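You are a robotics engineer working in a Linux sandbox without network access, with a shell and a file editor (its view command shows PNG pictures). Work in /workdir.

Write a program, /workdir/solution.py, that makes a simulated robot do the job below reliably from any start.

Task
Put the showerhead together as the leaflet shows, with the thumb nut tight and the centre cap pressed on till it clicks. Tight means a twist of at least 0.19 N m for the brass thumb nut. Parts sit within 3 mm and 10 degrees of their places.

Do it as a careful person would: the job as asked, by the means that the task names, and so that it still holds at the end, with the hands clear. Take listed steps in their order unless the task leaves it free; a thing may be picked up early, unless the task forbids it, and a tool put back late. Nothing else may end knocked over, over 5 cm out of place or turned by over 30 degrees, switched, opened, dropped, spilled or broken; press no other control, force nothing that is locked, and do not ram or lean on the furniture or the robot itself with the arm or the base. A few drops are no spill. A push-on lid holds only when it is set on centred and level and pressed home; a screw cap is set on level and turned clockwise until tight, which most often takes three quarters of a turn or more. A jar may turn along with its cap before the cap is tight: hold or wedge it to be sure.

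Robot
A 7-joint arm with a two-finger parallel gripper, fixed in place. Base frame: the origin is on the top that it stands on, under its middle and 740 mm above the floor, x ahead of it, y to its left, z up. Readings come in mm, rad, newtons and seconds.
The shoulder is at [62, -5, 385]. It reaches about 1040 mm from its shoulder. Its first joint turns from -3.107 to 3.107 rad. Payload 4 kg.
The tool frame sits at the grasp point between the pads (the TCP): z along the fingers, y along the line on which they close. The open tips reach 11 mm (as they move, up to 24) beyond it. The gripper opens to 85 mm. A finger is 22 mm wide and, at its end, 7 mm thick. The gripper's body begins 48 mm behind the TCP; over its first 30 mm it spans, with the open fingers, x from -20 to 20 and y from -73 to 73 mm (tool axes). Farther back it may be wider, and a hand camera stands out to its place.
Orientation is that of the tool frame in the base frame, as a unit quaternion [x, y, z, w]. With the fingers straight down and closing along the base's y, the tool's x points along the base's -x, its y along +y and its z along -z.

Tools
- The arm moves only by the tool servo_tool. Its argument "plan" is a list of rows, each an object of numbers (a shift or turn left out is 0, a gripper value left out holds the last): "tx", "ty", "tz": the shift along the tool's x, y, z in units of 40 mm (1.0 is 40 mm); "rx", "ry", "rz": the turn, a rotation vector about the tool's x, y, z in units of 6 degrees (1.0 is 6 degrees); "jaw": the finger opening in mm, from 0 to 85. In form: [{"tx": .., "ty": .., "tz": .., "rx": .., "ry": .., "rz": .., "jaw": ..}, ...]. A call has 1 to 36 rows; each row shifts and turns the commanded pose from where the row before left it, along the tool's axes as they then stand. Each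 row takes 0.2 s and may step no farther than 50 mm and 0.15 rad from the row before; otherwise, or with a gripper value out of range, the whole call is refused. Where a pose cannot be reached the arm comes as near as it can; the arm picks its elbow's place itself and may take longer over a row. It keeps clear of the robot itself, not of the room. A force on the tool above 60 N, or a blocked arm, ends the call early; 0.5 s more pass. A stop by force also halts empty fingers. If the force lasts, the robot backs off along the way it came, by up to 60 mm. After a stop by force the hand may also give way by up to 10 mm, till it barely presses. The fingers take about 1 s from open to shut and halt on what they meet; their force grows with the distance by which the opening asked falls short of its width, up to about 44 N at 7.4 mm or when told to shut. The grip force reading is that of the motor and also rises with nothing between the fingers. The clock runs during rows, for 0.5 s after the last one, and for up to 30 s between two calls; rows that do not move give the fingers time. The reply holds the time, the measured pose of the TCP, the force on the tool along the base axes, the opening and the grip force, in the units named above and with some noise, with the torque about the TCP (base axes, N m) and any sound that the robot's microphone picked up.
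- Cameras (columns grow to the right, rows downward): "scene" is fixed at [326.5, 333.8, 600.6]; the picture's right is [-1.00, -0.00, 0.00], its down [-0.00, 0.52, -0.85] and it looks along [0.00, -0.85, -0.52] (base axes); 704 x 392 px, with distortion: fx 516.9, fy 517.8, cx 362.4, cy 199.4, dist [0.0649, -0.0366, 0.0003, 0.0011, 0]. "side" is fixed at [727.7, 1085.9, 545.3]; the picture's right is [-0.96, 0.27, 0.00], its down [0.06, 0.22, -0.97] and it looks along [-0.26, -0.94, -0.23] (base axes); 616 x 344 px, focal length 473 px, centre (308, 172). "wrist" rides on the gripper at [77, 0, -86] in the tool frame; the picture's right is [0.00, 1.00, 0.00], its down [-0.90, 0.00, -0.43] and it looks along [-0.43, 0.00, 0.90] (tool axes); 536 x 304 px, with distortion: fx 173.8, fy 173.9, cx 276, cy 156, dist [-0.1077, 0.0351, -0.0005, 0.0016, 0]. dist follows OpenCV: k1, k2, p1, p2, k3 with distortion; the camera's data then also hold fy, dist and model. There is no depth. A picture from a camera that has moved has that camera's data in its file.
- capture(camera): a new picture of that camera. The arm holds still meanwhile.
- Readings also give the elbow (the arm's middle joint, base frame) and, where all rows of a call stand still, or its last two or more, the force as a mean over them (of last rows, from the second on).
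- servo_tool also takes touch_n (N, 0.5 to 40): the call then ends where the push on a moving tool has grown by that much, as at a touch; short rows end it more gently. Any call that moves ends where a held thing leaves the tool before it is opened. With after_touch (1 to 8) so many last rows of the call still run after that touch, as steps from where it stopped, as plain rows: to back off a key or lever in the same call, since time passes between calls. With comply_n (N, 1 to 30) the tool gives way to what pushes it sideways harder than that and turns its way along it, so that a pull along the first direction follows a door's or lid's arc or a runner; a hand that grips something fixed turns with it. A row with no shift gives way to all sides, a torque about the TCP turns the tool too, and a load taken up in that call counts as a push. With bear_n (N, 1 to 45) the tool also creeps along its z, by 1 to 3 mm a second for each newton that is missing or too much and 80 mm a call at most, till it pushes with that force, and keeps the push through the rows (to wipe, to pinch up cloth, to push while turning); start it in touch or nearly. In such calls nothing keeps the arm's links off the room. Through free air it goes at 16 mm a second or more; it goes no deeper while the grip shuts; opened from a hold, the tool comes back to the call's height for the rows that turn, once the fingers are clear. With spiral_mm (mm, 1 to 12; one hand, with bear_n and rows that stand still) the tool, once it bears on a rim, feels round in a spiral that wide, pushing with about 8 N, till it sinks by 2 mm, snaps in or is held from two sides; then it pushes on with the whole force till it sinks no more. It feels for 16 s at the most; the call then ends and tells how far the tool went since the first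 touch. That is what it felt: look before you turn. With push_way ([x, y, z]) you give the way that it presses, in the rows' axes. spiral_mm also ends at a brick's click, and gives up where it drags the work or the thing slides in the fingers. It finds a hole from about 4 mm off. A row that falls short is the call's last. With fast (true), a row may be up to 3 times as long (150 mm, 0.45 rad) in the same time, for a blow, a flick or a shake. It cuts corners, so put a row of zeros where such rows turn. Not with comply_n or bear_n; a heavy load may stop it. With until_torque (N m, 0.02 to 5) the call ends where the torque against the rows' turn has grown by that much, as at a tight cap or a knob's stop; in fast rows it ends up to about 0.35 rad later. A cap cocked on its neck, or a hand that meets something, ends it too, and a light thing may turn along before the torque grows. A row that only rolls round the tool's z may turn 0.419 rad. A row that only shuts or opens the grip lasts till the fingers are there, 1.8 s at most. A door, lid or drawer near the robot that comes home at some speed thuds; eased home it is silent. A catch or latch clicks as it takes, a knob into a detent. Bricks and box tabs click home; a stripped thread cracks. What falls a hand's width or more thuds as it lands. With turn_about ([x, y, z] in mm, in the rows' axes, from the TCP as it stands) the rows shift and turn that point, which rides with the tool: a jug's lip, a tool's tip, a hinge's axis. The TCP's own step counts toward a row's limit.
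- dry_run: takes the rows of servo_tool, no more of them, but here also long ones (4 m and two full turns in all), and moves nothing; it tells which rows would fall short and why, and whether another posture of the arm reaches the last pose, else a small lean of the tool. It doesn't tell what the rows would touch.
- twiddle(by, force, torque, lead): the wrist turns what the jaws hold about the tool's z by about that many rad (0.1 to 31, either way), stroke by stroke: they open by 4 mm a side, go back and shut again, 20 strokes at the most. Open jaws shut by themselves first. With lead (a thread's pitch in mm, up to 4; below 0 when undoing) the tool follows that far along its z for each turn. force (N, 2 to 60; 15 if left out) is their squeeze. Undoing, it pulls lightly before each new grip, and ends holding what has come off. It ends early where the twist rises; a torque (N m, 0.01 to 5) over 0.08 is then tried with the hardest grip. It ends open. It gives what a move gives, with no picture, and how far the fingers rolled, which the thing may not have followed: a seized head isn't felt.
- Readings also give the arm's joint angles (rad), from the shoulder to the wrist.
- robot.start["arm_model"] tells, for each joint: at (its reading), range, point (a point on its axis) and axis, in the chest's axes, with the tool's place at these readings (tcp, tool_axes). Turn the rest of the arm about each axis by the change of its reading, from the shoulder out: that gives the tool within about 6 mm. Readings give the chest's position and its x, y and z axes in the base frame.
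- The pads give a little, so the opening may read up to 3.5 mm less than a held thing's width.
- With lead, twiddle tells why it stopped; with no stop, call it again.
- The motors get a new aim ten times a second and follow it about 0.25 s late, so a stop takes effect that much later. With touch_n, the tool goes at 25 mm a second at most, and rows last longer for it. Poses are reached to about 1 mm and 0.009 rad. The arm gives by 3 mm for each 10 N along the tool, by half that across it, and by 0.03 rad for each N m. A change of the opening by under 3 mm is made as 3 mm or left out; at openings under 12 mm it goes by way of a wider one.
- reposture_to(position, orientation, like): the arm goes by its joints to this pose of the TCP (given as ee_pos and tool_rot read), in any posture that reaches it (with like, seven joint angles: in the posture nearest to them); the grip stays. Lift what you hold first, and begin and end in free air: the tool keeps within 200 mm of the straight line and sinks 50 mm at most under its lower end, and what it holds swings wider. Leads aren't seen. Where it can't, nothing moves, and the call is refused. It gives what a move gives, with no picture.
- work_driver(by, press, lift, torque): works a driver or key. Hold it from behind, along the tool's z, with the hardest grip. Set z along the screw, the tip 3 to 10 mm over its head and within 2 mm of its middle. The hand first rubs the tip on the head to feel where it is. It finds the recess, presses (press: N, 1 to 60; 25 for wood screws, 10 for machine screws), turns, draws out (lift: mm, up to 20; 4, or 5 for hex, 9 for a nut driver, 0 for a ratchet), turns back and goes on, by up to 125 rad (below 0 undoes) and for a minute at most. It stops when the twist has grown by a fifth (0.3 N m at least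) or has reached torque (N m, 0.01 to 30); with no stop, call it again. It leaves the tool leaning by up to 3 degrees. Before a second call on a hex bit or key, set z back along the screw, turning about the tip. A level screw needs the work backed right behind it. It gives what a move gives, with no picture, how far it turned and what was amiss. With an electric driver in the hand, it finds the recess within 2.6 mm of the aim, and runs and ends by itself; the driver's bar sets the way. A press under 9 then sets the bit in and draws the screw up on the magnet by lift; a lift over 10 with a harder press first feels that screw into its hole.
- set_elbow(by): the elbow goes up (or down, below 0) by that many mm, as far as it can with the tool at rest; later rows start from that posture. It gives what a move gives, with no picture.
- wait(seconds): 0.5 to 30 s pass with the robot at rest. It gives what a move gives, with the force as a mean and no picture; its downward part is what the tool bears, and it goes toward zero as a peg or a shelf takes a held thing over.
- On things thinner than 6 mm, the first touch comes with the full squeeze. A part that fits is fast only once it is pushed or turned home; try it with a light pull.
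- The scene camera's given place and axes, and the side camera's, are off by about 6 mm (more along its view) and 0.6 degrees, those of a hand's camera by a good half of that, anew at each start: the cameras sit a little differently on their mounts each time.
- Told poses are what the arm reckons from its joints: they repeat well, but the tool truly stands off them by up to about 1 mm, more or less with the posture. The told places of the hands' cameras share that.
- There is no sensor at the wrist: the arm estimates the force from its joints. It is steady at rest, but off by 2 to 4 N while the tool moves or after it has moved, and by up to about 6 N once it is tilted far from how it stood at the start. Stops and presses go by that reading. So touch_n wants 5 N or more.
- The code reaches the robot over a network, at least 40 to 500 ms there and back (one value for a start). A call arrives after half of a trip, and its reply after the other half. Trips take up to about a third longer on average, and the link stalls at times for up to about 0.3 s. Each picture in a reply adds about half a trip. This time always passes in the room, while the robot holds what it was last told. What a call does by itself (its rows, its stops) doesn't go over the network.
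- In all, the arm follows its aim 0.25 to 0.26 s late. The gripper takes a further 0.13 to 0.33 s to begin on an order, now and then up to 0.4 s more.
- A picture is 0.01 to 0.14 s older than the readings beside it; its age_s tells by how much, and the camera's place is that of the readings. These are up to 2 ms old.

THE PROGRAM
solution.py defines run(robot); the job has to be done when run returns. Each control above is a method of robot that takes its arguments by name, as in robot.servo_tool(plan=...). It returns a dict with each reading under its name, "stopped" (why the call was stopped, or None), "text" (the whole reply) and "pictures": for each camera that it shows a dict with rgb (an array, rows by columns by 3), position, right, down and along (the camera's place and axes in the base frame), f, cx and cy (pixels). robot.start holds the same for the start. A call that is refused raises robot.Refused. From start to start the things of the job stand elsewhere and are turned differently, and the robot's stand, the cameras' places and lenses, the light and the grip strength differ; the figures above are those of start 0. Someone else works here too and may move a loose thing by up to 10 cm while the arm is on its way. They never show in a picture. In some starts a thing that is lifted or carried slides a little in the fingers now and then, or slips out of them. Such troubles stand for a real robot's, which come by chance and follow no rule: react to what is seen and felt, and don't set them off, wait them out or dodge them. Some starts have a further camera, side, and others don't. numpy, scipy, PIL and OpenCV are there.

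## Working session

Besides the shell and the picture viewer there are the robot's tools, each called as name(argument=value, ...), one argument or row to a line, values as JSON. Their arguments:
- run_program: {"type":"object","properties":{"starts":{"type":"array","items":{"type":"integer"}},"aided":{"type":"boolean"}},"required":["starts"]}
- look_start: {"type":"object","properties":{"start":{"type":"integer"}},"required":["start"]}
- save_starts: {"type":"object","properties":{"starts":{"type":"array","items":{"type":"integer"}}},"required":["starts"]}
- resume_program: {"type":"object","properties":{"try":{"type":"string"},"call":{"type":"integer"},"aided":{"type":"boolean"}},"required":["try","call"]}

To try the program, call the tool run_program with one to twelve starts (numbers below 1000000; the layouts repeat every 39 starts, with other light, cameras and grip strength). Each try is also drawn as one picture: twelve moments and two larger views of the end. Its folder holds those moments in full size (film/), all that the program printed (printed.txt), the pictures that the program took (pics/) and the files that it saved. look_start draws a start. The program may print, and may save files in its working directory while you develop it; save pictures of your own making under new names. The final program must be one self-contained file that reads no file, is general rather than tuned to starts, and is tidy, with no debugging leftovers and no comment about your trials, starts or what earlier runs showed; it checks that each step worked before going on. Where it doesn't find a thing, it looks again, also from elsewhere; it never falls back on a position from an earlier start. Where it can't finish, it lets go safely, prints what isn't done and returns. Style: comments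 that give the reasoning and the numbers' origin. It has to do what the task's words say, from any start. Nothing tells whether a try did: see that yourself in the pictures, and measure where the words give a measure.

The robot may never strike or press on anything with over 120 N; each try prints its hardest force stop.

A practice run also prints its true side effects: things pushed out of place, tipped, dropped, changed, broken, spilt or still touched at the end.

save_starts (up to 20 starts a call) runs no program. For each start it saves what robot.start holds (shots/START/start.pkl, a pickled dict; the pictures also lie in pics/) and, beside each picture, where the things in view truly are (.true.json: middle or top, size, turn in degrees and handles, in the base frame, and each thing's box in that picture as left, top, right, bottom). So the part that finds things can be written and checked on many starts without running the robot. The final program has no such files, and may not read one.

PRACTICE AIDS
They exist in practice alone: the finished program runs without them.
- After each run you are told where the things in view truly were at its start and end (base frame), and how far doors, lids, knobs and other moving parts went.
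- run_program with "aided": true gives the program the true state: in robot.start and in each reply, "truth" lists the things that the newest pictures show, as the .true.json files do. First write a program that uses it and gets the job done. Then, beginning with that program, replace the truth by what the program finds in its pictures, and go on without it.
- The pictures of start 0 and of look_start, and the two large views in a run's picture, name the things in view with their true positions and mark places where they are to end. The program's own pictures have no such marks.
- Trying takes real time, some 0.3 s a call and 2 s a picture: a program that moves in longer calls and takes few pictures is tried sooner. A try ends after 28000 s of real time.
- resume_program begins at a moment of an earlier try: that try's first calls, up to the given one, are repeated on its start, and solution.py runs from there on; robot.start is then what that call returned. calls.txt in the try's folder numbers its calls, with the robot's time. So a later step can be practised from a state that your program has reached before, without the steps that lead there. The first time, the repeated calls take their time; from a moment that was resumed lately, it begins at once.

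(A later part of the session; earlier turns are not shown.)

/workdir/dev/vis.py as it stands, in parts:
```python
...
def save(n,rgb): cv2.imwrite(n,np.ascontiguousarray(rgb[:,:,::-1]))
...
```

```bash
cd /workdir; cat src/p4_arm.py src/p5_plan.py
```

```text
# ======== Moving the arm

# A hand pose: the TCP, the heading of the camera's side of the hand, and how far the fingers lean towards it.
# The lean turns about the line on which the fingers close, so the pads stay upright and a held part level.
Pose = namedtuple("Pose", "point yaw lean")
SHOULDER = np.array([60.0, 0.0, 385.0])
STILL = [{"tx": 0.0}]
# TCP heights. At HIGH the hand clears everything on the table (the leaflet is 265 mm tall), at LOW the showerhead.
HIGH, LOW = 310.0, 150.0
# The wrist camera's told place and axes (right, down, along) in the tool's frame.
CAMERA = np.array([77.0, 0.0, -86.0])
CAMERA_AXES = np.array([[0.0, 1.0, 0.0], [-0.9024, 0.0, -0.4311], [-0.4311, 0.0, 0.9024]]).T


def tool_axes(yaw, lean):
    return turn(UP * yaw) @ np.diag([1.0, -1.0, -1.0]) @ turn([0.0, lean, 0.0])


def azimuth(point):
    return math.atan2(point[1] - ARM_AXIS[1], point[0] - ARM_AXIS[0])


def raised(pose, by):
    return pose._replace(point=pose.point + by * UP)


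def wrist_of(pose):
    return pose.point - 310 * (math.sin(pose.lean) * heading(pose.yaw) - math.cos(pose.lean) * UP)


def wrist_turn(pose):
    """About what the last joint reads at this pose: 0 with the camera on the far side of the hand."""
    return wrap(pose.yaw - azimuth(wrist_of(pose)))


def reachable(pose):
    """The wrist can be 243 to 735 mm from the shoulder and turn 175 degrees each way; near those ends it is clumsy.
    So it is when stretched straight, as by a hand that leans far outwards."""
    if pose.lean > rad(45) and math.cos(pose.yaw - azimuth(pose.point)) > 0.5:
        return False
    return 275 < np.linalg.norm(wrist_of(pose) - SHOULDER) < 718 and abs(wrist_turn(pose)) < rad(140)


def above(pose, z):
    """The pose at height z. Where the arm is too short for that, it is drawn in towards the shoulder."""
    pose = pose._replace(point=at_height(pose.point, z))
    while z > LOW and np.linalg.norm(wrist_of(pose) - SHOULDER) > 725:
        pose = pose._replace(point=pose.point - 5 * heading(azimuth(pose.point)))
    return pose


class Arm:
    """Moves the hand between poses and keeps track of the commanded pose, the aim, from which all rows count.

    The TCP's readings and the wrist camera's told place differ by a steady shift of about a millimetre, which is more
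    than the play of the parts on the post. That skew is averaged over the pictures and added to the readings."""

    def __init__(self, robot):
        self.robot = robot
        self.mount, self.skew, self.reports, self.tints = np.zeros(6), np.zeros(3), "", defaultdict(list)
        self.read(robot.start)
        self.take_aim()

    def read(self, reply):
        self.reply, self.joints = reply, reply["joint angles"]
        self.point = np.array(reply["ee_pos"], float) + self.skew
        self.axes = Rotation.from_quat(reply["tool_rot"]).as_matrix()
        self.opening, self.squeeze = float(reply["gripper_width"]), float(reply["gripper_force"])
        self.reports += reply["text"]

    def reported(self, *words):
        """Whether a reply since the last grip has told of one of these."""
        return any(word in self.reports for word in words)

    def take_aim(self):
        """After a stop the arm is commanded to be where it stands."""
        yaw = math.atan2(self.axes[0, 1], -self.axes[1, 1])
        self.aim, self.aim_axes = Pose(self.point, yaw, math.asin(self.axes[:, 2] @ heading(yaw))), self.axes

    def shift_aim(self, by):
        self.aim = self.aim._replace(point=self.aim.point + by)

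    def route(self, goal, step):
        """Poses in a straight line to the goal. The yaw goes the way round that keeps the last joint off its ends."""
        start = self.aim
        swing = wrap(azimuth(wrist_of(goal)) - azimuth(wrist_of(start)))
        spin = wrap(goal.yaw - start.yaw)
        if abs(spin - swing) > rad(20):
            spin = wrap(self.joints[6] + spin - swing) - self.joints[6] + swing
        angle = math.hypot(spin, goal.lean - start.lean)
        count = max(1, math.ceil(max(np.linalg.norm(goal.point - start.point) / step, angle / 0.13)))
        return [Pose(start.point + share * (goal.point - start.point), start.yaw + share * spin,
                     start.lean + share * (goal.lean - start.lean)) for share in np.arange(1, count + 1) / count]

    def rows(self, goal, step):
        rows, point, axes = [], self.aim.point, self.aim_axes
        for pose in self.route(goal, step):
            next_axes = tool_axes(pose.yaw, pose.lean)
            shift = axes.T @ (pose.point - point) / 40
            twist = Rotation.from_matrix(axes.T @ next_axes).as_rotvec() / rad(6)
            # A hand that was stopped askew needs more than one row to come straight; a row may turn 0.15 rad.
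            pieces = 1 + int(np.linalg.norm(twist) * rad(6) / 0.145)
            rows += [dict(zip(("tx", "ty", "tz", "rx", "ry", "rz"), (np.r_[shift, twist] / pieces).tolist()))] * pieces
            point, axes = pose.point, next_axes
        return rows

    def servo(self, rows, **options):
        """Run the rows; True if they ran to their end."""
        for first in range(0, len(rows), 36):
            self.read(self.robot.servo_tool(plan=rows[first:first + 36], **options))
            if self.reply["stopped"]:
                self.take_aim()
                return False
        return True

    def go(self, goal, step=40.0, jaw=None, **options):
        rows = self.rows(goal, step)
        if jaw is not None:
            rows[0]["jaw"] = float(jaw)
        if not self.servo(rows, **options):
            return False
        self.aim, self.aim_axes = goal, tool_axes(goal.yaw, goal.lean)
        return True

    def move(self, goal, step=40.0, jaw=None):
        """A move through free air. Where it ends tells where the aim truly is: a small miss is half due to chance, a
        large one means that the aim was lost track of, and the move is made again. Where it cannot be finished, the arm
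        goes back, so as not to be left at the end of a joint."""
        start = self.aim
        for _ in range(3):
            if not self.go(goal, step, jaw):
                raise Miss(f"the arm was stopped ({self.reply['stopped']})")
            askew = Rotation.from_matrix(self.axes.T @ self.aim_axes).magnitude()
            if np.linalg.norm(self.point - goal.point) < 2.5 and askew < 0.02:
                self.shift_aim((self.point - goal.point) / 2)
                return
            self.servo(STILL * 2)
            self.take_aim()
        self.go(start, step)
        self.take_aim()
        raise Miss("the arm does not reach its pose")

    def rise(self, z):
        if self.aim.point[2] < z - 5:
            self.move(above(self.aim, z), step=30)

    def travel(self, goal, z, jaw=None, step=40.0):
        """Up to height z if lower, across to above the goal, and to the goal."""
        self.rise(z)
        if goal.point[2] < z - 5:
            self.move(above(goal, z), step, jaw)
        self.move(goal, step, jaw)

    def sink(self, goal, push=8.0, step=4.0):
        """Down to a pose below the hand (True), or until the push has grown by so many newtons (False)."""
        start = self.aim
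        if self.go(goal, step, touch_n=push):
            return True
        if "touch" in self.reply["stopped"] or "as was asked" in self.reply["stopped"]:
            # A touch leaves the aim on its line, which is known better than the readings of a hand that is held up.
            share = np.clip((start.point[2] - self.point[2]) / (start.point[2] - goal.point[2]), 0, 1)
            self.aim = goal._replace(point=start.point + share * (goal.point - start.point))
            self.aim_axes = tool_axes(goal.yaw, goal.lean)
        return False

    def roll(self, angle, step=0.4, **options):
        """Turn about the tool's axis, clockwise from above."""
        count = max(1, math.ceil(abs(angle) / step - 1e-6))
        if not self.servo([{"rz": angle / count / rad(6)}] * count, **options):
            return False
        self.aim = self.aim._replace(yaw=self.aim.yaw - angle)
        self.aim_axes = self.aim_axes @ turn(UP * angle)
        return True

    def set_jaw(self, opening):
        self.servo([{"jaw": float(opening)}] + STILL * 2)

    def unfold(self):
        """Bent over backwards, or with its upper arm twisted, the arm runs into the ends of its joints. It is then put
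        in the plain posture, with the elbow up, at a height where even a dip of 50 mm clears the leaflet."""
        if self.joints[1] > 0 and 0.9 < abs(self.joints[2]) < 1.4:
            with suppress(self.robot.Refused):
                self.read(self.robot.set_elbow(by=200.0))
            self.take_aim()
        if self.joints[1] < 0 or abs(self.joints[2]) > 1.4:
            self.rise(360.0)
            yaw = azimuth(self.point)
            with suppress(self.robot.Refused):
                self.read(self.robot.reposture_to(
                    position=(ARM_AXIS + 450 * heading(yaw) + 360 * UP).tolist(),
                    orientation=Rotation.from_matrix(tool_axes(yaw, 0.0)).as_quat().tolist(),
                    like=[yaw, 0.4, 0.0, 1.55, 0.0, 1.2, 0.0]))
            self.take_aim()

    def look(self, camera="wrist"):
        return self.view_of(self.robot.capture(camera=camera)["pictures"][camera], camera)

    def view_of(self, picture, camera):
        view, tints = View(picture), self.tints[camera]
        if camera == "wrist":
            axes = view.told_axes @ CAMERA_AXES.T
            view.tool = (view.told_position - axes @ CAMERA, axes)
            view.remount(self.mount)
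            view.mask_hand(self.opening)
            change = (view.tool[0] - self.point) / (len(tints) + 1)
            self.skew, self.point = self.skew + change, self.point + change
            self.shift_aim(change)
            view.pose = self.aim
        # A camera keeps its colour cast, and a close picture may show little of the table.
        tints.append(table_tint(view))
        view.tint = np.median(tints, axis=0) if len(tints) > 2 else tints[-1]
        view.classes = colour_classes(view)
        return view


# ======== Choosing where the hand goes

LEANS = np.radians([0, 4, -4, 8, -8, 12, -12, 16, -16, 20, -20, 24, -24, 28, 32, 36, 40])
YAWS = np.radians(np.arange(0, 360, 5))
# A quarter turn apart: at these leans the camera, and the box opposite to it, stay some 15 mm above the table.
TIPPING = (rad(-38), rad(52))
# The mat does not stand on its edge: it is turned 8 degrees further, so that it falls over onto its back.
FLIPPING = (rad(52), rad(-46))
# Where the tips cannot reach below the mat, they ride over its rim. It is then taken by its nozzles, which squash.
NOZZLES = MAT._replace(radius=22.0, depth=5.4)

# A part in the hand: its foot in the tool's frame, the hand's lean that keeps it level, the opening read, and how the
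# part's square hole stands to the hand's yaw.
Hold = namedtuple("Hold", "part foot lean width quarter")


def hand_points(pose, opening):
    """Points on the outside of finger tips, links, camera, the box opposite to it and the wrist."""
    half, tip = opening / 2, tip_reach(opening)
    points = np.vstack([box_corners((-13, 0, 13), (-half - 10, -half - 4, half + 4, half + 10), (tip - 3, tip - 14)),
                        box_corners((-16, 0, 16), (-half - 20, half + 20), (tip - 24,)),
                        box_corners((-22, 0, 22), (-half - 34, half + 34), (tip - 45,)),
                        box_corners((60, 80, 100), (-22, 0, 22), (-66,)),
                        box_corners((-60,), (-25, 0, 25), (-60,)),
                        box_corners((-40, 40), (-40, 40), (-130, -220, -310))])
    return pose.point + points @ tool_axes(pose.yaw, pose.lean).T


class Room:
    """A map of the table, from all pictures so far.

    Where none has shown ground over a wide area, something tall may stand: the leaflet, or a wall behind the
    table. Where the newest shows bare table, a part can be set down."""
    CELL, HALF = 5.0, 1150.0

    def __init__(self):
        self.bare = self.ground = self.depths = self.points = None

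    def add(self, view):
        plan = Plan(view, np.zeros(2), self.HALF, 0.0, self.CELL)
        if self.points is None:
            self.points, self.bare, self.ground = plan.points, np.zeros_like(plan.seen), np.zeros_like(plan.seen)
        # A slanting view is left out: there a camera's small turn on its mount shifts the map by centimetres.
        seen = (plan.seen > 0.99) & (view.position[2] > 0.45 * np.linalg.norm(plan.points - view.position, axis=-1))
        self.bare[seen] = cv2.medianBlur(plan.of("table"), 3)[seen]
        ground = cv2.morphologyEx((plan.of("ground") > 0.8) * np.float32(seen), cv2.MORPH_OPEN, np.ones((7, 7)))
        self.ground = np.maximum(self.ground, ground)
        # The robot's own foot is no obstacle, since the arm keeps clear of it by itself.
        unknown = np.uint8((self.ground == 0) & (np.linalg.norm(self.points - ARM_AXIS, axis=-1) > 230))
        # Tall is what holds a circle of 160 mm, as the leaflet does and the cradle does not, and its corners.
        tall = unknown * (self.inside(self.inside(unknown) < 80) < 110)
        self.depths = self.inside(tall) - self.inside(1 - tall)

    def vacate(self, place, radius):
        self.bare[np.linalg.norm(self.points - place, axis=-1) < radius] = 1.0

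    def inside(self, region):
        return self.CELL * cv2.distanceTransform(np.uint8(region), cv2.DIST_L2, 5)

    def at(self, layer, points):
        cells = np.clip(np.round((points[..., :2] + self.HALF) / self.CELL).astype(int), 0, len(layer) - 1)
        return layer[cells[..., 1], cells[..., 0]]

    def depth(self, points):
        """How far points lie within the outline of something tall; below zero, how far from it."""
        return self.at(self.depths, points)

    def intrusion(self, pose, opening=85.0):
        """How far the hand reaches into that outline, with a margin of 15 mm."""
        points = hand_points(pose, opening)
        return float(np.max(self.depth(points[points[:, 2] < 285]) + 15, initial=0.0))

    def lets_tip(self, part, place, yaw):
        """Whether the hand can lean both ways over a part at this place. Its camera then comes down 135 mm ahead."""
        poses = [Pose(at_height(place, 40.0), yaw, lean) for lean in TIPPING]
        x, y = np.meshgrid(np.arange(-150, 151, 5.0), np.arange(-part.radius - 35, part.radius + 36, 5.0))
        strip = np.stack([x, y, 0 * x], -1)[np.hypot(x, y) > part.radius + 20]
        return (all(reachable(pose) and not self.intrusion(pose, free_opening(part)) for pose in poses)
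                and self.at(self.bare, place + strip @ turn(UP * yaw).T).min() > 0.3)

    def spare_place(self, hold, near):
        """A roomy place on bare table, 330 to 650 mm from the arm's axis, and a yaw at which the held part can be set
        down there: if possible, one at which it could then be tipped, even if it lies 10 degrees off."""
        score = np.minimum(self.inside(self.bare > 0.5), 100) - 0.1 * np.linalg.norm(self.points - near, axis=-1)
        score -= 1000 * (np.abs(np.linalg.norm(self.points - ARM_AXIS, axis=-1) - 490) > 160)
        score, points = score[::6, ::6].ravel(), self.points[::6, ::6].reshape(-1, 3)
        options = [(points[k], azimuth(points[k]) + rad(side * degrees)) for k in np.argsort(-score)[:300]
                   if score[k] > score.max() - 90 for degrees in (85, 100, 70, 115, 130, 0) for side in (1, -1)]
        for offs in ((0, -10, 10), (0,), ()):
            for place, yaw in options:
                if (all(self.lets_tip(hold.part, place, yaw + rad(off)) for off in offs)
                        and all(reachable(carrying(hold, place + z * UP, yaw)) for z in (0, 120))):
                    return place, yaw
        return options[0]

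    def lookouts(self, near):
        """Places within reach from which to search the table, well clear of any wall, nearest first."""
        reach = np.linalg.norm(self.points - ARM_AXIS, axis=-1)
        left, places = self.points[(self.depths < -130) & (reach > 300) & (reach < 720)], []
        while len(left):
            places.append(left[np.argmin(np.linalg.norm(left - near, axis=1))])
            left = left[np.linalg.norm(left - places[-1], axis=1) > 230]
        return places


def viewpoints(target, z, slants):
    """For each yaw, the pose at height z from which the camera looks at the target as steeply as it can, with the line
    of sight between these two angles to the tool's axis. The picture ends at 16 degrees; the fingers begin at -35."""
    for yaw in azimuth(target) + np.radians([0, 30, -30, 60, -60, 90, -90, 120, -120]):
        for lean in LEANS:
            camera = tool_axes(yaw, lean) @ CAMERA
            sight = np.clip(0.0, lean + rad(slants[0]), lean + rad(slants[1]))
            ahead = camera @ heading(yaw) + (z + camera[2] - target[2]) * math.tan(sight)
            pose = Pose(at_height(target - ahead * heading(yaw), z), yaw, lean)
            if reachable(pose):
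                yield pose
                break


def tips_at(point, yaw, lean, opening):
    """The pose that puts the point midway between the finger tips."""
    return Pose(point - tip_reach(opening) * tool_axes(yaw, lean)[:, 2], yaw, lean)


def grip_pose(part, foot, yaw, lean):
    """A leaning finger ends in a slanting edge, 22 mm long. Its low corner has to clear the table, so a part that lies
    there is taken nearer to that corner. The limiter is taken 3.5 mm further from it than the edge's middle, since its
    socket is too near the post for a finger on that side."""
    slope, half = abs(math.tan(lean)), 11 * math.cos(lean)
    if part is LIMITER:
        lowest, span = part.depth, half + 3.5
    else:
        lowest = 0.8 - foot[2]
        span = float(np.clip((part.depth + 1 - lowest) / max(slope, 1e-6), 5.0, half))
    depth = max(part.depth, lowest + span * slope) + (half - span) * slope
    tips = foot + (half - span) * (1 if lean > 0 else -1) * heading(yaw) + depth * UP
    return tips_at(tips, yaw, lean, grip_width(part))


def grips(part, foot, yaws=YAWS):
    """For each yaw, the grip that leans least."""
    for yaw in yaws:
        for lean in LEANS:
            pose = grip_pose(part, foot, yaw, lean)
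            if reachable(pose) and reachable(raised(pose, 60)):
                yield pose
                break


def tipping_grip(part, middle, yaw, leans, after):
    """The grip from which the hand can lean over and set the part down with its middle at the height after.

    At either lean, the low corner of the finger tips just clears the table."""
    ups = np.array([tool_axes(0.0, lean)[2, ::2] for lean in leans])
    x, z = np.linalg.solve(ups, np.array([middle[2], after]) - 0.8 - 11 * np.abs(ups[:, 0]))
    return tips_at(middle - tool_axes(yaw, leans[0]) @ [x, 0.0, z], yaw, leans[0], 2 * part.radius)


def crowding(views, part, foot):
    """A function of the hand's pose at this part: how many of its low points may be inside something. A point is free
    if some view shows table, rack or the part itself behind it; below the rack's rails, table is the better."""
    rims = np.vstack([circle(foot + z * UP, part.radius + 2, LIGHT).points for z in (0.0, part.height)])
    hulls = [cv2.convexHull(np.round(view.project(rims)).astype(np.int32)) for view in views]
    grounds = [cv2.fillConvexPoly(view.classes["ground"].copy(), hull, 1.0) for view, hull in zip(views, hulls)]

    def crowded(pose):
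        points = hand_points(pose, free_opening(part))
        points = points[points[:, 2] < 125]
        free = np.max([view.sample(ground, view.project(points)) for view, ground in zip(views, grounds)], axis=0)
        oak = views[-1].sample(views[-1].classes["oak"], views[-1].project(points))
        return float((1 - free + 0.5 * oak * (points[:, 2] < SEAL.rest)).sum())

    return crowded


def carrying(hold, foot, yaw):
    """The pose that brings the held part's foot to this point."""
    return Pose(foot - tool_axes(yaw, hold.lean) @ hold.foot, yaw, hold.lean)


def grip_width(part):
    return part.jaw if part is SEAL else 2 * part.radius


def free_opening(part):
    """Opening at which the fingers pass the part. Within the seal they still straddle post and limiter."""
    return 24.0 if part is SEAL else 2 * part.radius + 13


def fallen(part):
    """How to grip a part that lies anyhow: as low as can be. Fingers that shut fully would stand a flat one on end."""
    return part if part is SEAL else part._replace(depth=1.0, jaw=51.0 if part in (MAT, PLATE) else 0.0)
```

```bash
cd /workdir; ls runs/057_start124 runs/057_start124/pics | head -80; cat runs/057_start124/printed.txt | head -40; sed -n 40,64p runs/057_start124/calls.txt; cat dev/trace.py; cat dev/x_from.py; cat dev/t53.py
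```

```text
runs/057_start124:
calls.txt
film
film.png
log.txt
pics
printed.txt
shots.pkl
solution.py

runs/057_start124/pics:
000_scene.json
000_scene.png
000_side.json
000_side.png
000_wrist.json
000_wrist.png
004_wrist.json
004_wrist.png
007_wrist.json
007_wrist.png
009_wrist.json
009_wrist.png
011_wrist.json
011_wrist.png
014_wrist.json
014_wrist.png
016_wrist.json
016_wrist.png
018_wrist.json
018_wrist.png
022_wrist.json
022_wrist.png
025_wrist.json
025_wrist.png
027_wrist.json
027_wrist.png
030_wrist.json
030_wrist.png
053_wrist.json
053_wrist.png
055_wrist.json
055_wrist.png
058_wrist.json
058_wrist.png
062_wrist.json
062_wrist.png
107_wrist.json
107_wrist.png
128_wrist.json
128_wrist.png
148_wrist.json
148_wrist.png
169_wrist.json
169_wrist.png
189_wrist.json
189_wrist.png
212_wrist.json
212_wrist.png
231_wrist.json
231_wrist.png
233_wrist.json
233_wrist.png
237_wrist.json
237_wrist.png
239_wrist.json
239_wrist.png
242_wrist.json
242_wrist.png
243_scene.json
243_scene.png
244_side.json
244_side.png
246_wrist.json
246_wrist.png
248_wrist.json
248_wrist.png
250_wrist.json
250_wrist.png
251_scene.json
Stopped: the seal was not found. Not fitted: seal, rotor, spray chamber, nozzle mat, face plate, thumb nut, centre cap.
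40 66.5 s servo_tool
41 69.9 s servo_tool
42 70.1 s capture
43 74.9 s servo_tool
44 75.0 s capture
45 76.9 s servo_tool
46 77.0 s capture
47 79.2 s servo_tool
48 80.2 s servo_tool
49 80.4 s capture
50 81.5 s servo_tool
51 83.5 s servo_tool
52 84.3 s servo_tool
53 86.0 s servo_tool
54 87.2 s servo_tool
55 88.5 s servo_tool
56 92.3 s servo_tool
57 93.1 s servo_tool
58 97.5 s servo_tool
59 98.3 s servo_tool
60 100.0 s servo_tool
61 101.2 s servo_tool
62 102.2 s servo_tool
63 104.3 s servo_tool
64 108.5 s servo_tool


# ---------------- development tracing
import pickle, traceback, functools
np.set_printoptions(precision=2, suppress=True, linewidth=220)
LOG = open('log.txt', 'w')
DEPTH = [0]
SHOTS = []
CTX = {'part': None, 'stack': [], 'job': None}
def log(*a):
    print(' ' * DEPTH[0] + ' '.join(str(x) for x in a), file=LOG); LOG.flush()
def brief(x):
    if isinstance(x, Part): return x.name
    if isinstance(x, View): return 'view'
    if isinstance(x, Pose): return f'P({x.point},{math.degrees(wrap(x.yaw)):.0f},{math.degrees(x.lean):.0f})'
    if isinstance(x, Fit): return f'Fit({x.values},{x.share:.2f},{x.error:.2f})'
    if isinstance(x, (list, tuple)): return '[' + ','.join(brief(y) for y in x[:6]) + ']'
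    if isinstance(x, (float, np.floating)): return f'{x:.2f}'
    if callable(x): return 'fn'
    return str(x)
def traced(f, name, args=True):
    @functools.wraps(f)
    def g(*a, **k):
        shown = [x for x in a if not isinstance(x, (Job, Arm))]
        if name == 'fit': CTX['part'] = a[1]
        if isinstance(a[0], Job): CTX['job'] = a[0]
        if args: log('>', name, *map(brief, shown), k or '')
        DEPTH[0] += 1; CTX['stack'].append(name)
        try:
            r = f(*a, **k)
        except Exception as e:
            DEPTH[0] -= 1; CTX['stack'].pop(); log('! ', name, repr(e)); raise
        DEPTH[0] -= 1; CTX['stack'].pop()
        if r is not None: log('<', name, brief(r))
        return r
    return g
for n, f in list(vars(Job).items()):
    if callable(f) and n not in ('__init__', 'guesses', 'on_body', 'approach', 'seat_of', 'look_at', 'holding', 'survey', 'look_down', 'travel'):
        setattr(Job, n, traced(f, n, n not in ('spot', 'choose_grip', 'placing_yaw')))
for n in ('fit_part', 'quarter_heading'):
    globals()[n] = traced(globals()[n], n, False)
class Spy:
    def __init__(s, r): s.r = r; s.start = r.start; s.Refused = r.Refused; s.n = 0; s.last = r.start
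    def __getattr__(s, name):
        def call(**k):
            l = getattr(s.r, name)(**k); s.n += 1
            if name == 'capture':
                job, part = CTX['job'], CTX['part']
                t = [x for x in l.get('truth') or [] if part and part.name in x['name']]
                pic = l['pictures'][k['camera']]
                SHOTS.append(dict(call=s.n, camera=k['camera'], part=part and part.name, stack=list(CTX['stack']), truth=l.get('truth'),
                    pic={a: b for a, b in pic.items()}, point=job.arm.point, axes=job.arm.axes, opening=job.arm.opening, mount=job.arm.mount,
                    origin=job.origin, yaw=job.yaw, hold=job.hold and (job.hold.foot, job.hold.foot, job.hold.lean)))
                msg = ''
                if t:
                    t = t[0]; foot = np.array([*t['centre'][:2], t['foot_top_z'][0]])
                    msg = f"truth {foot} yaw {t['yaw']} tilt {t['tilt']}" + (f' inhand {(foot - job.arm.point) @ job.arm.axes - job.hold.foot} skew {job.arm.skew}' if job.hold else '')
                log(f'#{s.n} shot{len(SHOTS) - 1}', k['camera'], msg)
            elif 'ee_pos' in l:
                s.last = l; job = CTX['job']
                extra = [x for x in l['text'].split('\n') if x.split(':')[0] not in ('time', 'ee_pos', 'tool_rot', 'wrist_force', 'wrist_torque', 'gripper_width', 'gripper_force', 'joint angles', 'elbow', "joints allow a turn about the tool's z of", 'chest position', 'chest axes', 'mean force')]
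                o = {a: b for a, b in k.items() if a not in ('plan', 'push_way', 'position', 'orientation', 'like')}; extra = [x.replace('; the commanded pose is now the measured one', '; c=m').replace('the force on the tool changed by as much as was asked', 'touch') for x in extra]
                log(f"#{s.n} t{l['time']:.0f} {name[:5]}{len(k.get('plan', []))}", np.array(l['ee_pos']) + (CTX['job'].arm.skew if CTX['job'] else 0), 'F', np.array(l['wrist_force']), 'Tz', l['wrist_torque'][2], 'w', l['gripper_width'], 'g', l['gripper_force'], f"J3 {l['joint angles'][2]:.2f} J7 {l['joint angles'][6]:.2f} e{l['elbow'][2]:.0f}", o or '', extra or '', f'foot {(np.array(l["ee_pos"]) + job.arm.skew + job.arm.axes @ job.hold.foot)[2]:.1f}' if job and job.hold and 'touch_n' in k else '')
            return l
        return call
_run = run
def run(robot):
    try:
        spy = Spy(robot); _run(spy)
        if CTX['job'].origin is not None:
            job = CTX['job']; job.look_at(job.origin + 60 * UP, LOW, (-20, 3)); log('END', job.origin, job.yaw, job.arm.mount, job.arm.skew)
    except Exception:
        log(traceback.format_exc()); raise
    finally:
        pickle.dump(SHOTS, open('shots.pkl', 'wb'))


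# ---------------- practice: go on from a given part
def _run(robot):
    job = Job(robot); job.find_body()
    for part in PARTS[FIRST:LAST]:
        try: job.fit(part); print('fitted', part.name)
        except Trouble as e: print('TROUBLE', e)
    job.put_down()
FIRST, LAST = 4, 5
exec(open('/workdir/dev/sh.py').read())
# close views during a part's rescue, without truth
run,name=sys.argv[1],sys.argv[2]
S=shots('/workdir/runs/'+run); ims=[]
for k,s in enumerate(S):
    if s['part']!=name or (s['stack'] or [0])[-1] not in sys.argv[3:]: continue
    v=mk(s); p=partof(s); low=s['point'][2]<200
    found=spot_part(v,p,at_height(v.position,0),150,True) if low else [(0,s['origin']+np.array([0,0,30.]))]
    if not found: continue
    c=found[0][1]; im=draw(v,[],c,np.eye(3),int((60 if low else 170)*v.focal[0]/np.linalg.norm(c-v.position)),240)
    cv2.putText(im,str(k),(4,16),0,0.6,(255,255,0),2); ims.append(im)
vis.save('/workdir/dev/o.png',vis.grid(ims,5))
```

```bash
cd /workdir; grep -n "fit seal" -A42 runs/057_start124/log.txt | cut -c1-220; python3 - <<'E'
from PIL import Image
ims=[Image.open(f'/workdir/runs/057_start124/pics/{n}_wrist.png') for n in ('053','058','062','107')]
W,H=ims[0].size
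o=Image.new('RGB',(2*W*2,2*H*2))
for i,im in enumerate(ims): o.paste(im.resize((2*W,2*H),Image.LANCZOS),((i%2)*2*W,(i//2)*2*H))
o.save('/workdir/dev/o.png')
E
```

```text
71:> fit seal 
72- > begin_part 
73- #40 t66 servo6 [ 224.88 -533.3   310.84] F [ 1.  -1.1 -0.8] Tz -0.06 w 0.0 g 26.0 J3 0.19 J7 -1.61 e716   
74- #41 t70 servo14 [ 221.18 -457.2   310.64] F [ 0.1 -0.9  0.5] Tz -0.04 w 85.1 g 0.0 J3 -0.26 J7 -0.12 e751   
75- #42 shot11 wrist 
76- > put_down 
77- > fetch seal 
78-  > locate seal 
79-   < spot [[0.88,[ 400.  -642.5   21.6]]]
80-   < spot [[0.56,[ 380.  -635.    21.6]]]
81-   < spot [[0.62,[ 387.5 -642.5   21.6]],[0.34,[ 492.5 -782.5   21.6]],[0.31,[ 470.  -727.5   21.6]],[0.31,[ 447.5 -665.    21.6]]]
82-   < spot [[0.83,[ 387.5 -637.5   21.6]]]
83-   < spot []
84-   #43 t75 servo7 [ 392.18 -627.82  309.95] F [-1.7 -0.9  0.5] Tz -0.01 w 85.1 g 0.0 J3 -0.21 J7 -0.06 e607   
85-   #44 shot12 wrist 
86-   < spot [[0.77,[ 390.5 -638.5   21.6]]]
87-   > close_in seal [ 390.5 -638.5   21.6] 
88-    #45 t77 servo5 [ 355.07 -570.3   149.59] F [ 1.1 -1.4 -0.4] Tz -0.08 w 85.1 g 0.0 J3 -0.22 J7 -0.11 e596   
89-    #46 shot13 wrist 
90-    < spot [[0.70,[ 389.  -638.5   21.6]]]
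91-   < close_in [view,0.70,[ 389.  -638.5   21.6]]
92-   < fit_part Fit([ 389.27 -640.11    0.  ],0.40,0.34)
93-   < fit_part Fit([ 389.82 -637.95   15.99],0.98,0.30)
94-  < locate [[ 389.82 -637.95   19.99],[0. 0. 1.],[view,view]]
95-  < choose_grip P([ 390.23 -636.41   40.69],-105,4)
96-  #47 t79 servo6 [ 390.04 -636.26  149.07] F [-0.4 -0.9  1.1] Tz -0.09 w 23.6 g 0.0 J3 -0.03 J7 -0.78 e526   
97-  #48 t80 servo2 [ 390.84 -636.46   85.07] F [-0.2 -1.5  1.2] Tz 0.02 w 23.6 g 0.0 J3 -0.02 J7 -0.79 e495   
98-  #49 shot14 wrist 
99-  < fit_part Fit([ 390.44 -638.57   15.99],0.77,0.25)
100-  > grip seal [ 389.82 -637.95   15.99] P([ 390.23 -636.41   40.69],-105,4) 
101-   #50 t82 servo1 [ 389.76 -635.88   71.3 ] F [-1.  -1.5 -0.9] Tz -0.15 w 23.6 g 0.1 J3 -0.02 J7 -0.79 e489   
102-   #51 t84 servo7 [ 389.76 -635.68   41.7 ] F [ 1.4 -0.8  2.2] Tz -0.14 w 23.6 g 0.9 J3 -0.02 J7 -0.79 e470 {'touch_n': 8.0}  
103-   #52 t84 servo1 [ 389.76 -635.78   41.7 ] F [ 1.4 -1.   3. ] Tz -0.13 w 23.6 g 0.2 J3 -0.02 J7 -0.79 e470   
104-   #53 t86 servo3 [ 389.76 -635.68   40.4 ] F [0.5 0.2 1.6] Tz -0.12 w 38.9 g 0.1 J3 -0.02 J7 -0.79 e469   
105-   #54 t87 servo3 [ 390.16 -636.28   55.2 ] F [ 0.2 -0.7  0.1] Tz -0.22 w 38.3 g 0.1 J3 -0.02 J7 -0.79 e479 {'touch_n': 25.0}  foot 30.8
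106- > bring 
107-  < placing_yaw 6.46
108-  #55 t88 servo3 [ 389.56 -635.38  122.  ] F [-0.3 -0.4  0.1] Tz -0.06 w 38.3 g 0.1 J3 -0.05 J7 -0.79 e516   
109-  #56 t92 servo16 [ 244.86 -529.98  123.3 ] F [-0.9 -1.3  0.7] Tz 0.0 w 38.3 g 0.1 J3 -0.56 J7 1.07 e620   
110- > lower 
111-  < placing_yaw 6.46
112-  > feel_down [ 246.93 -529.73   35.  ] 6.46 
113-   #57 t93 servo1 [ 244.86 -529.98  123.2 ] F [-0.8 -1.4  1.1] Tz -0.02 w 38.3 g 0.1 J3 -0.56 J7 1.06 e620   
```

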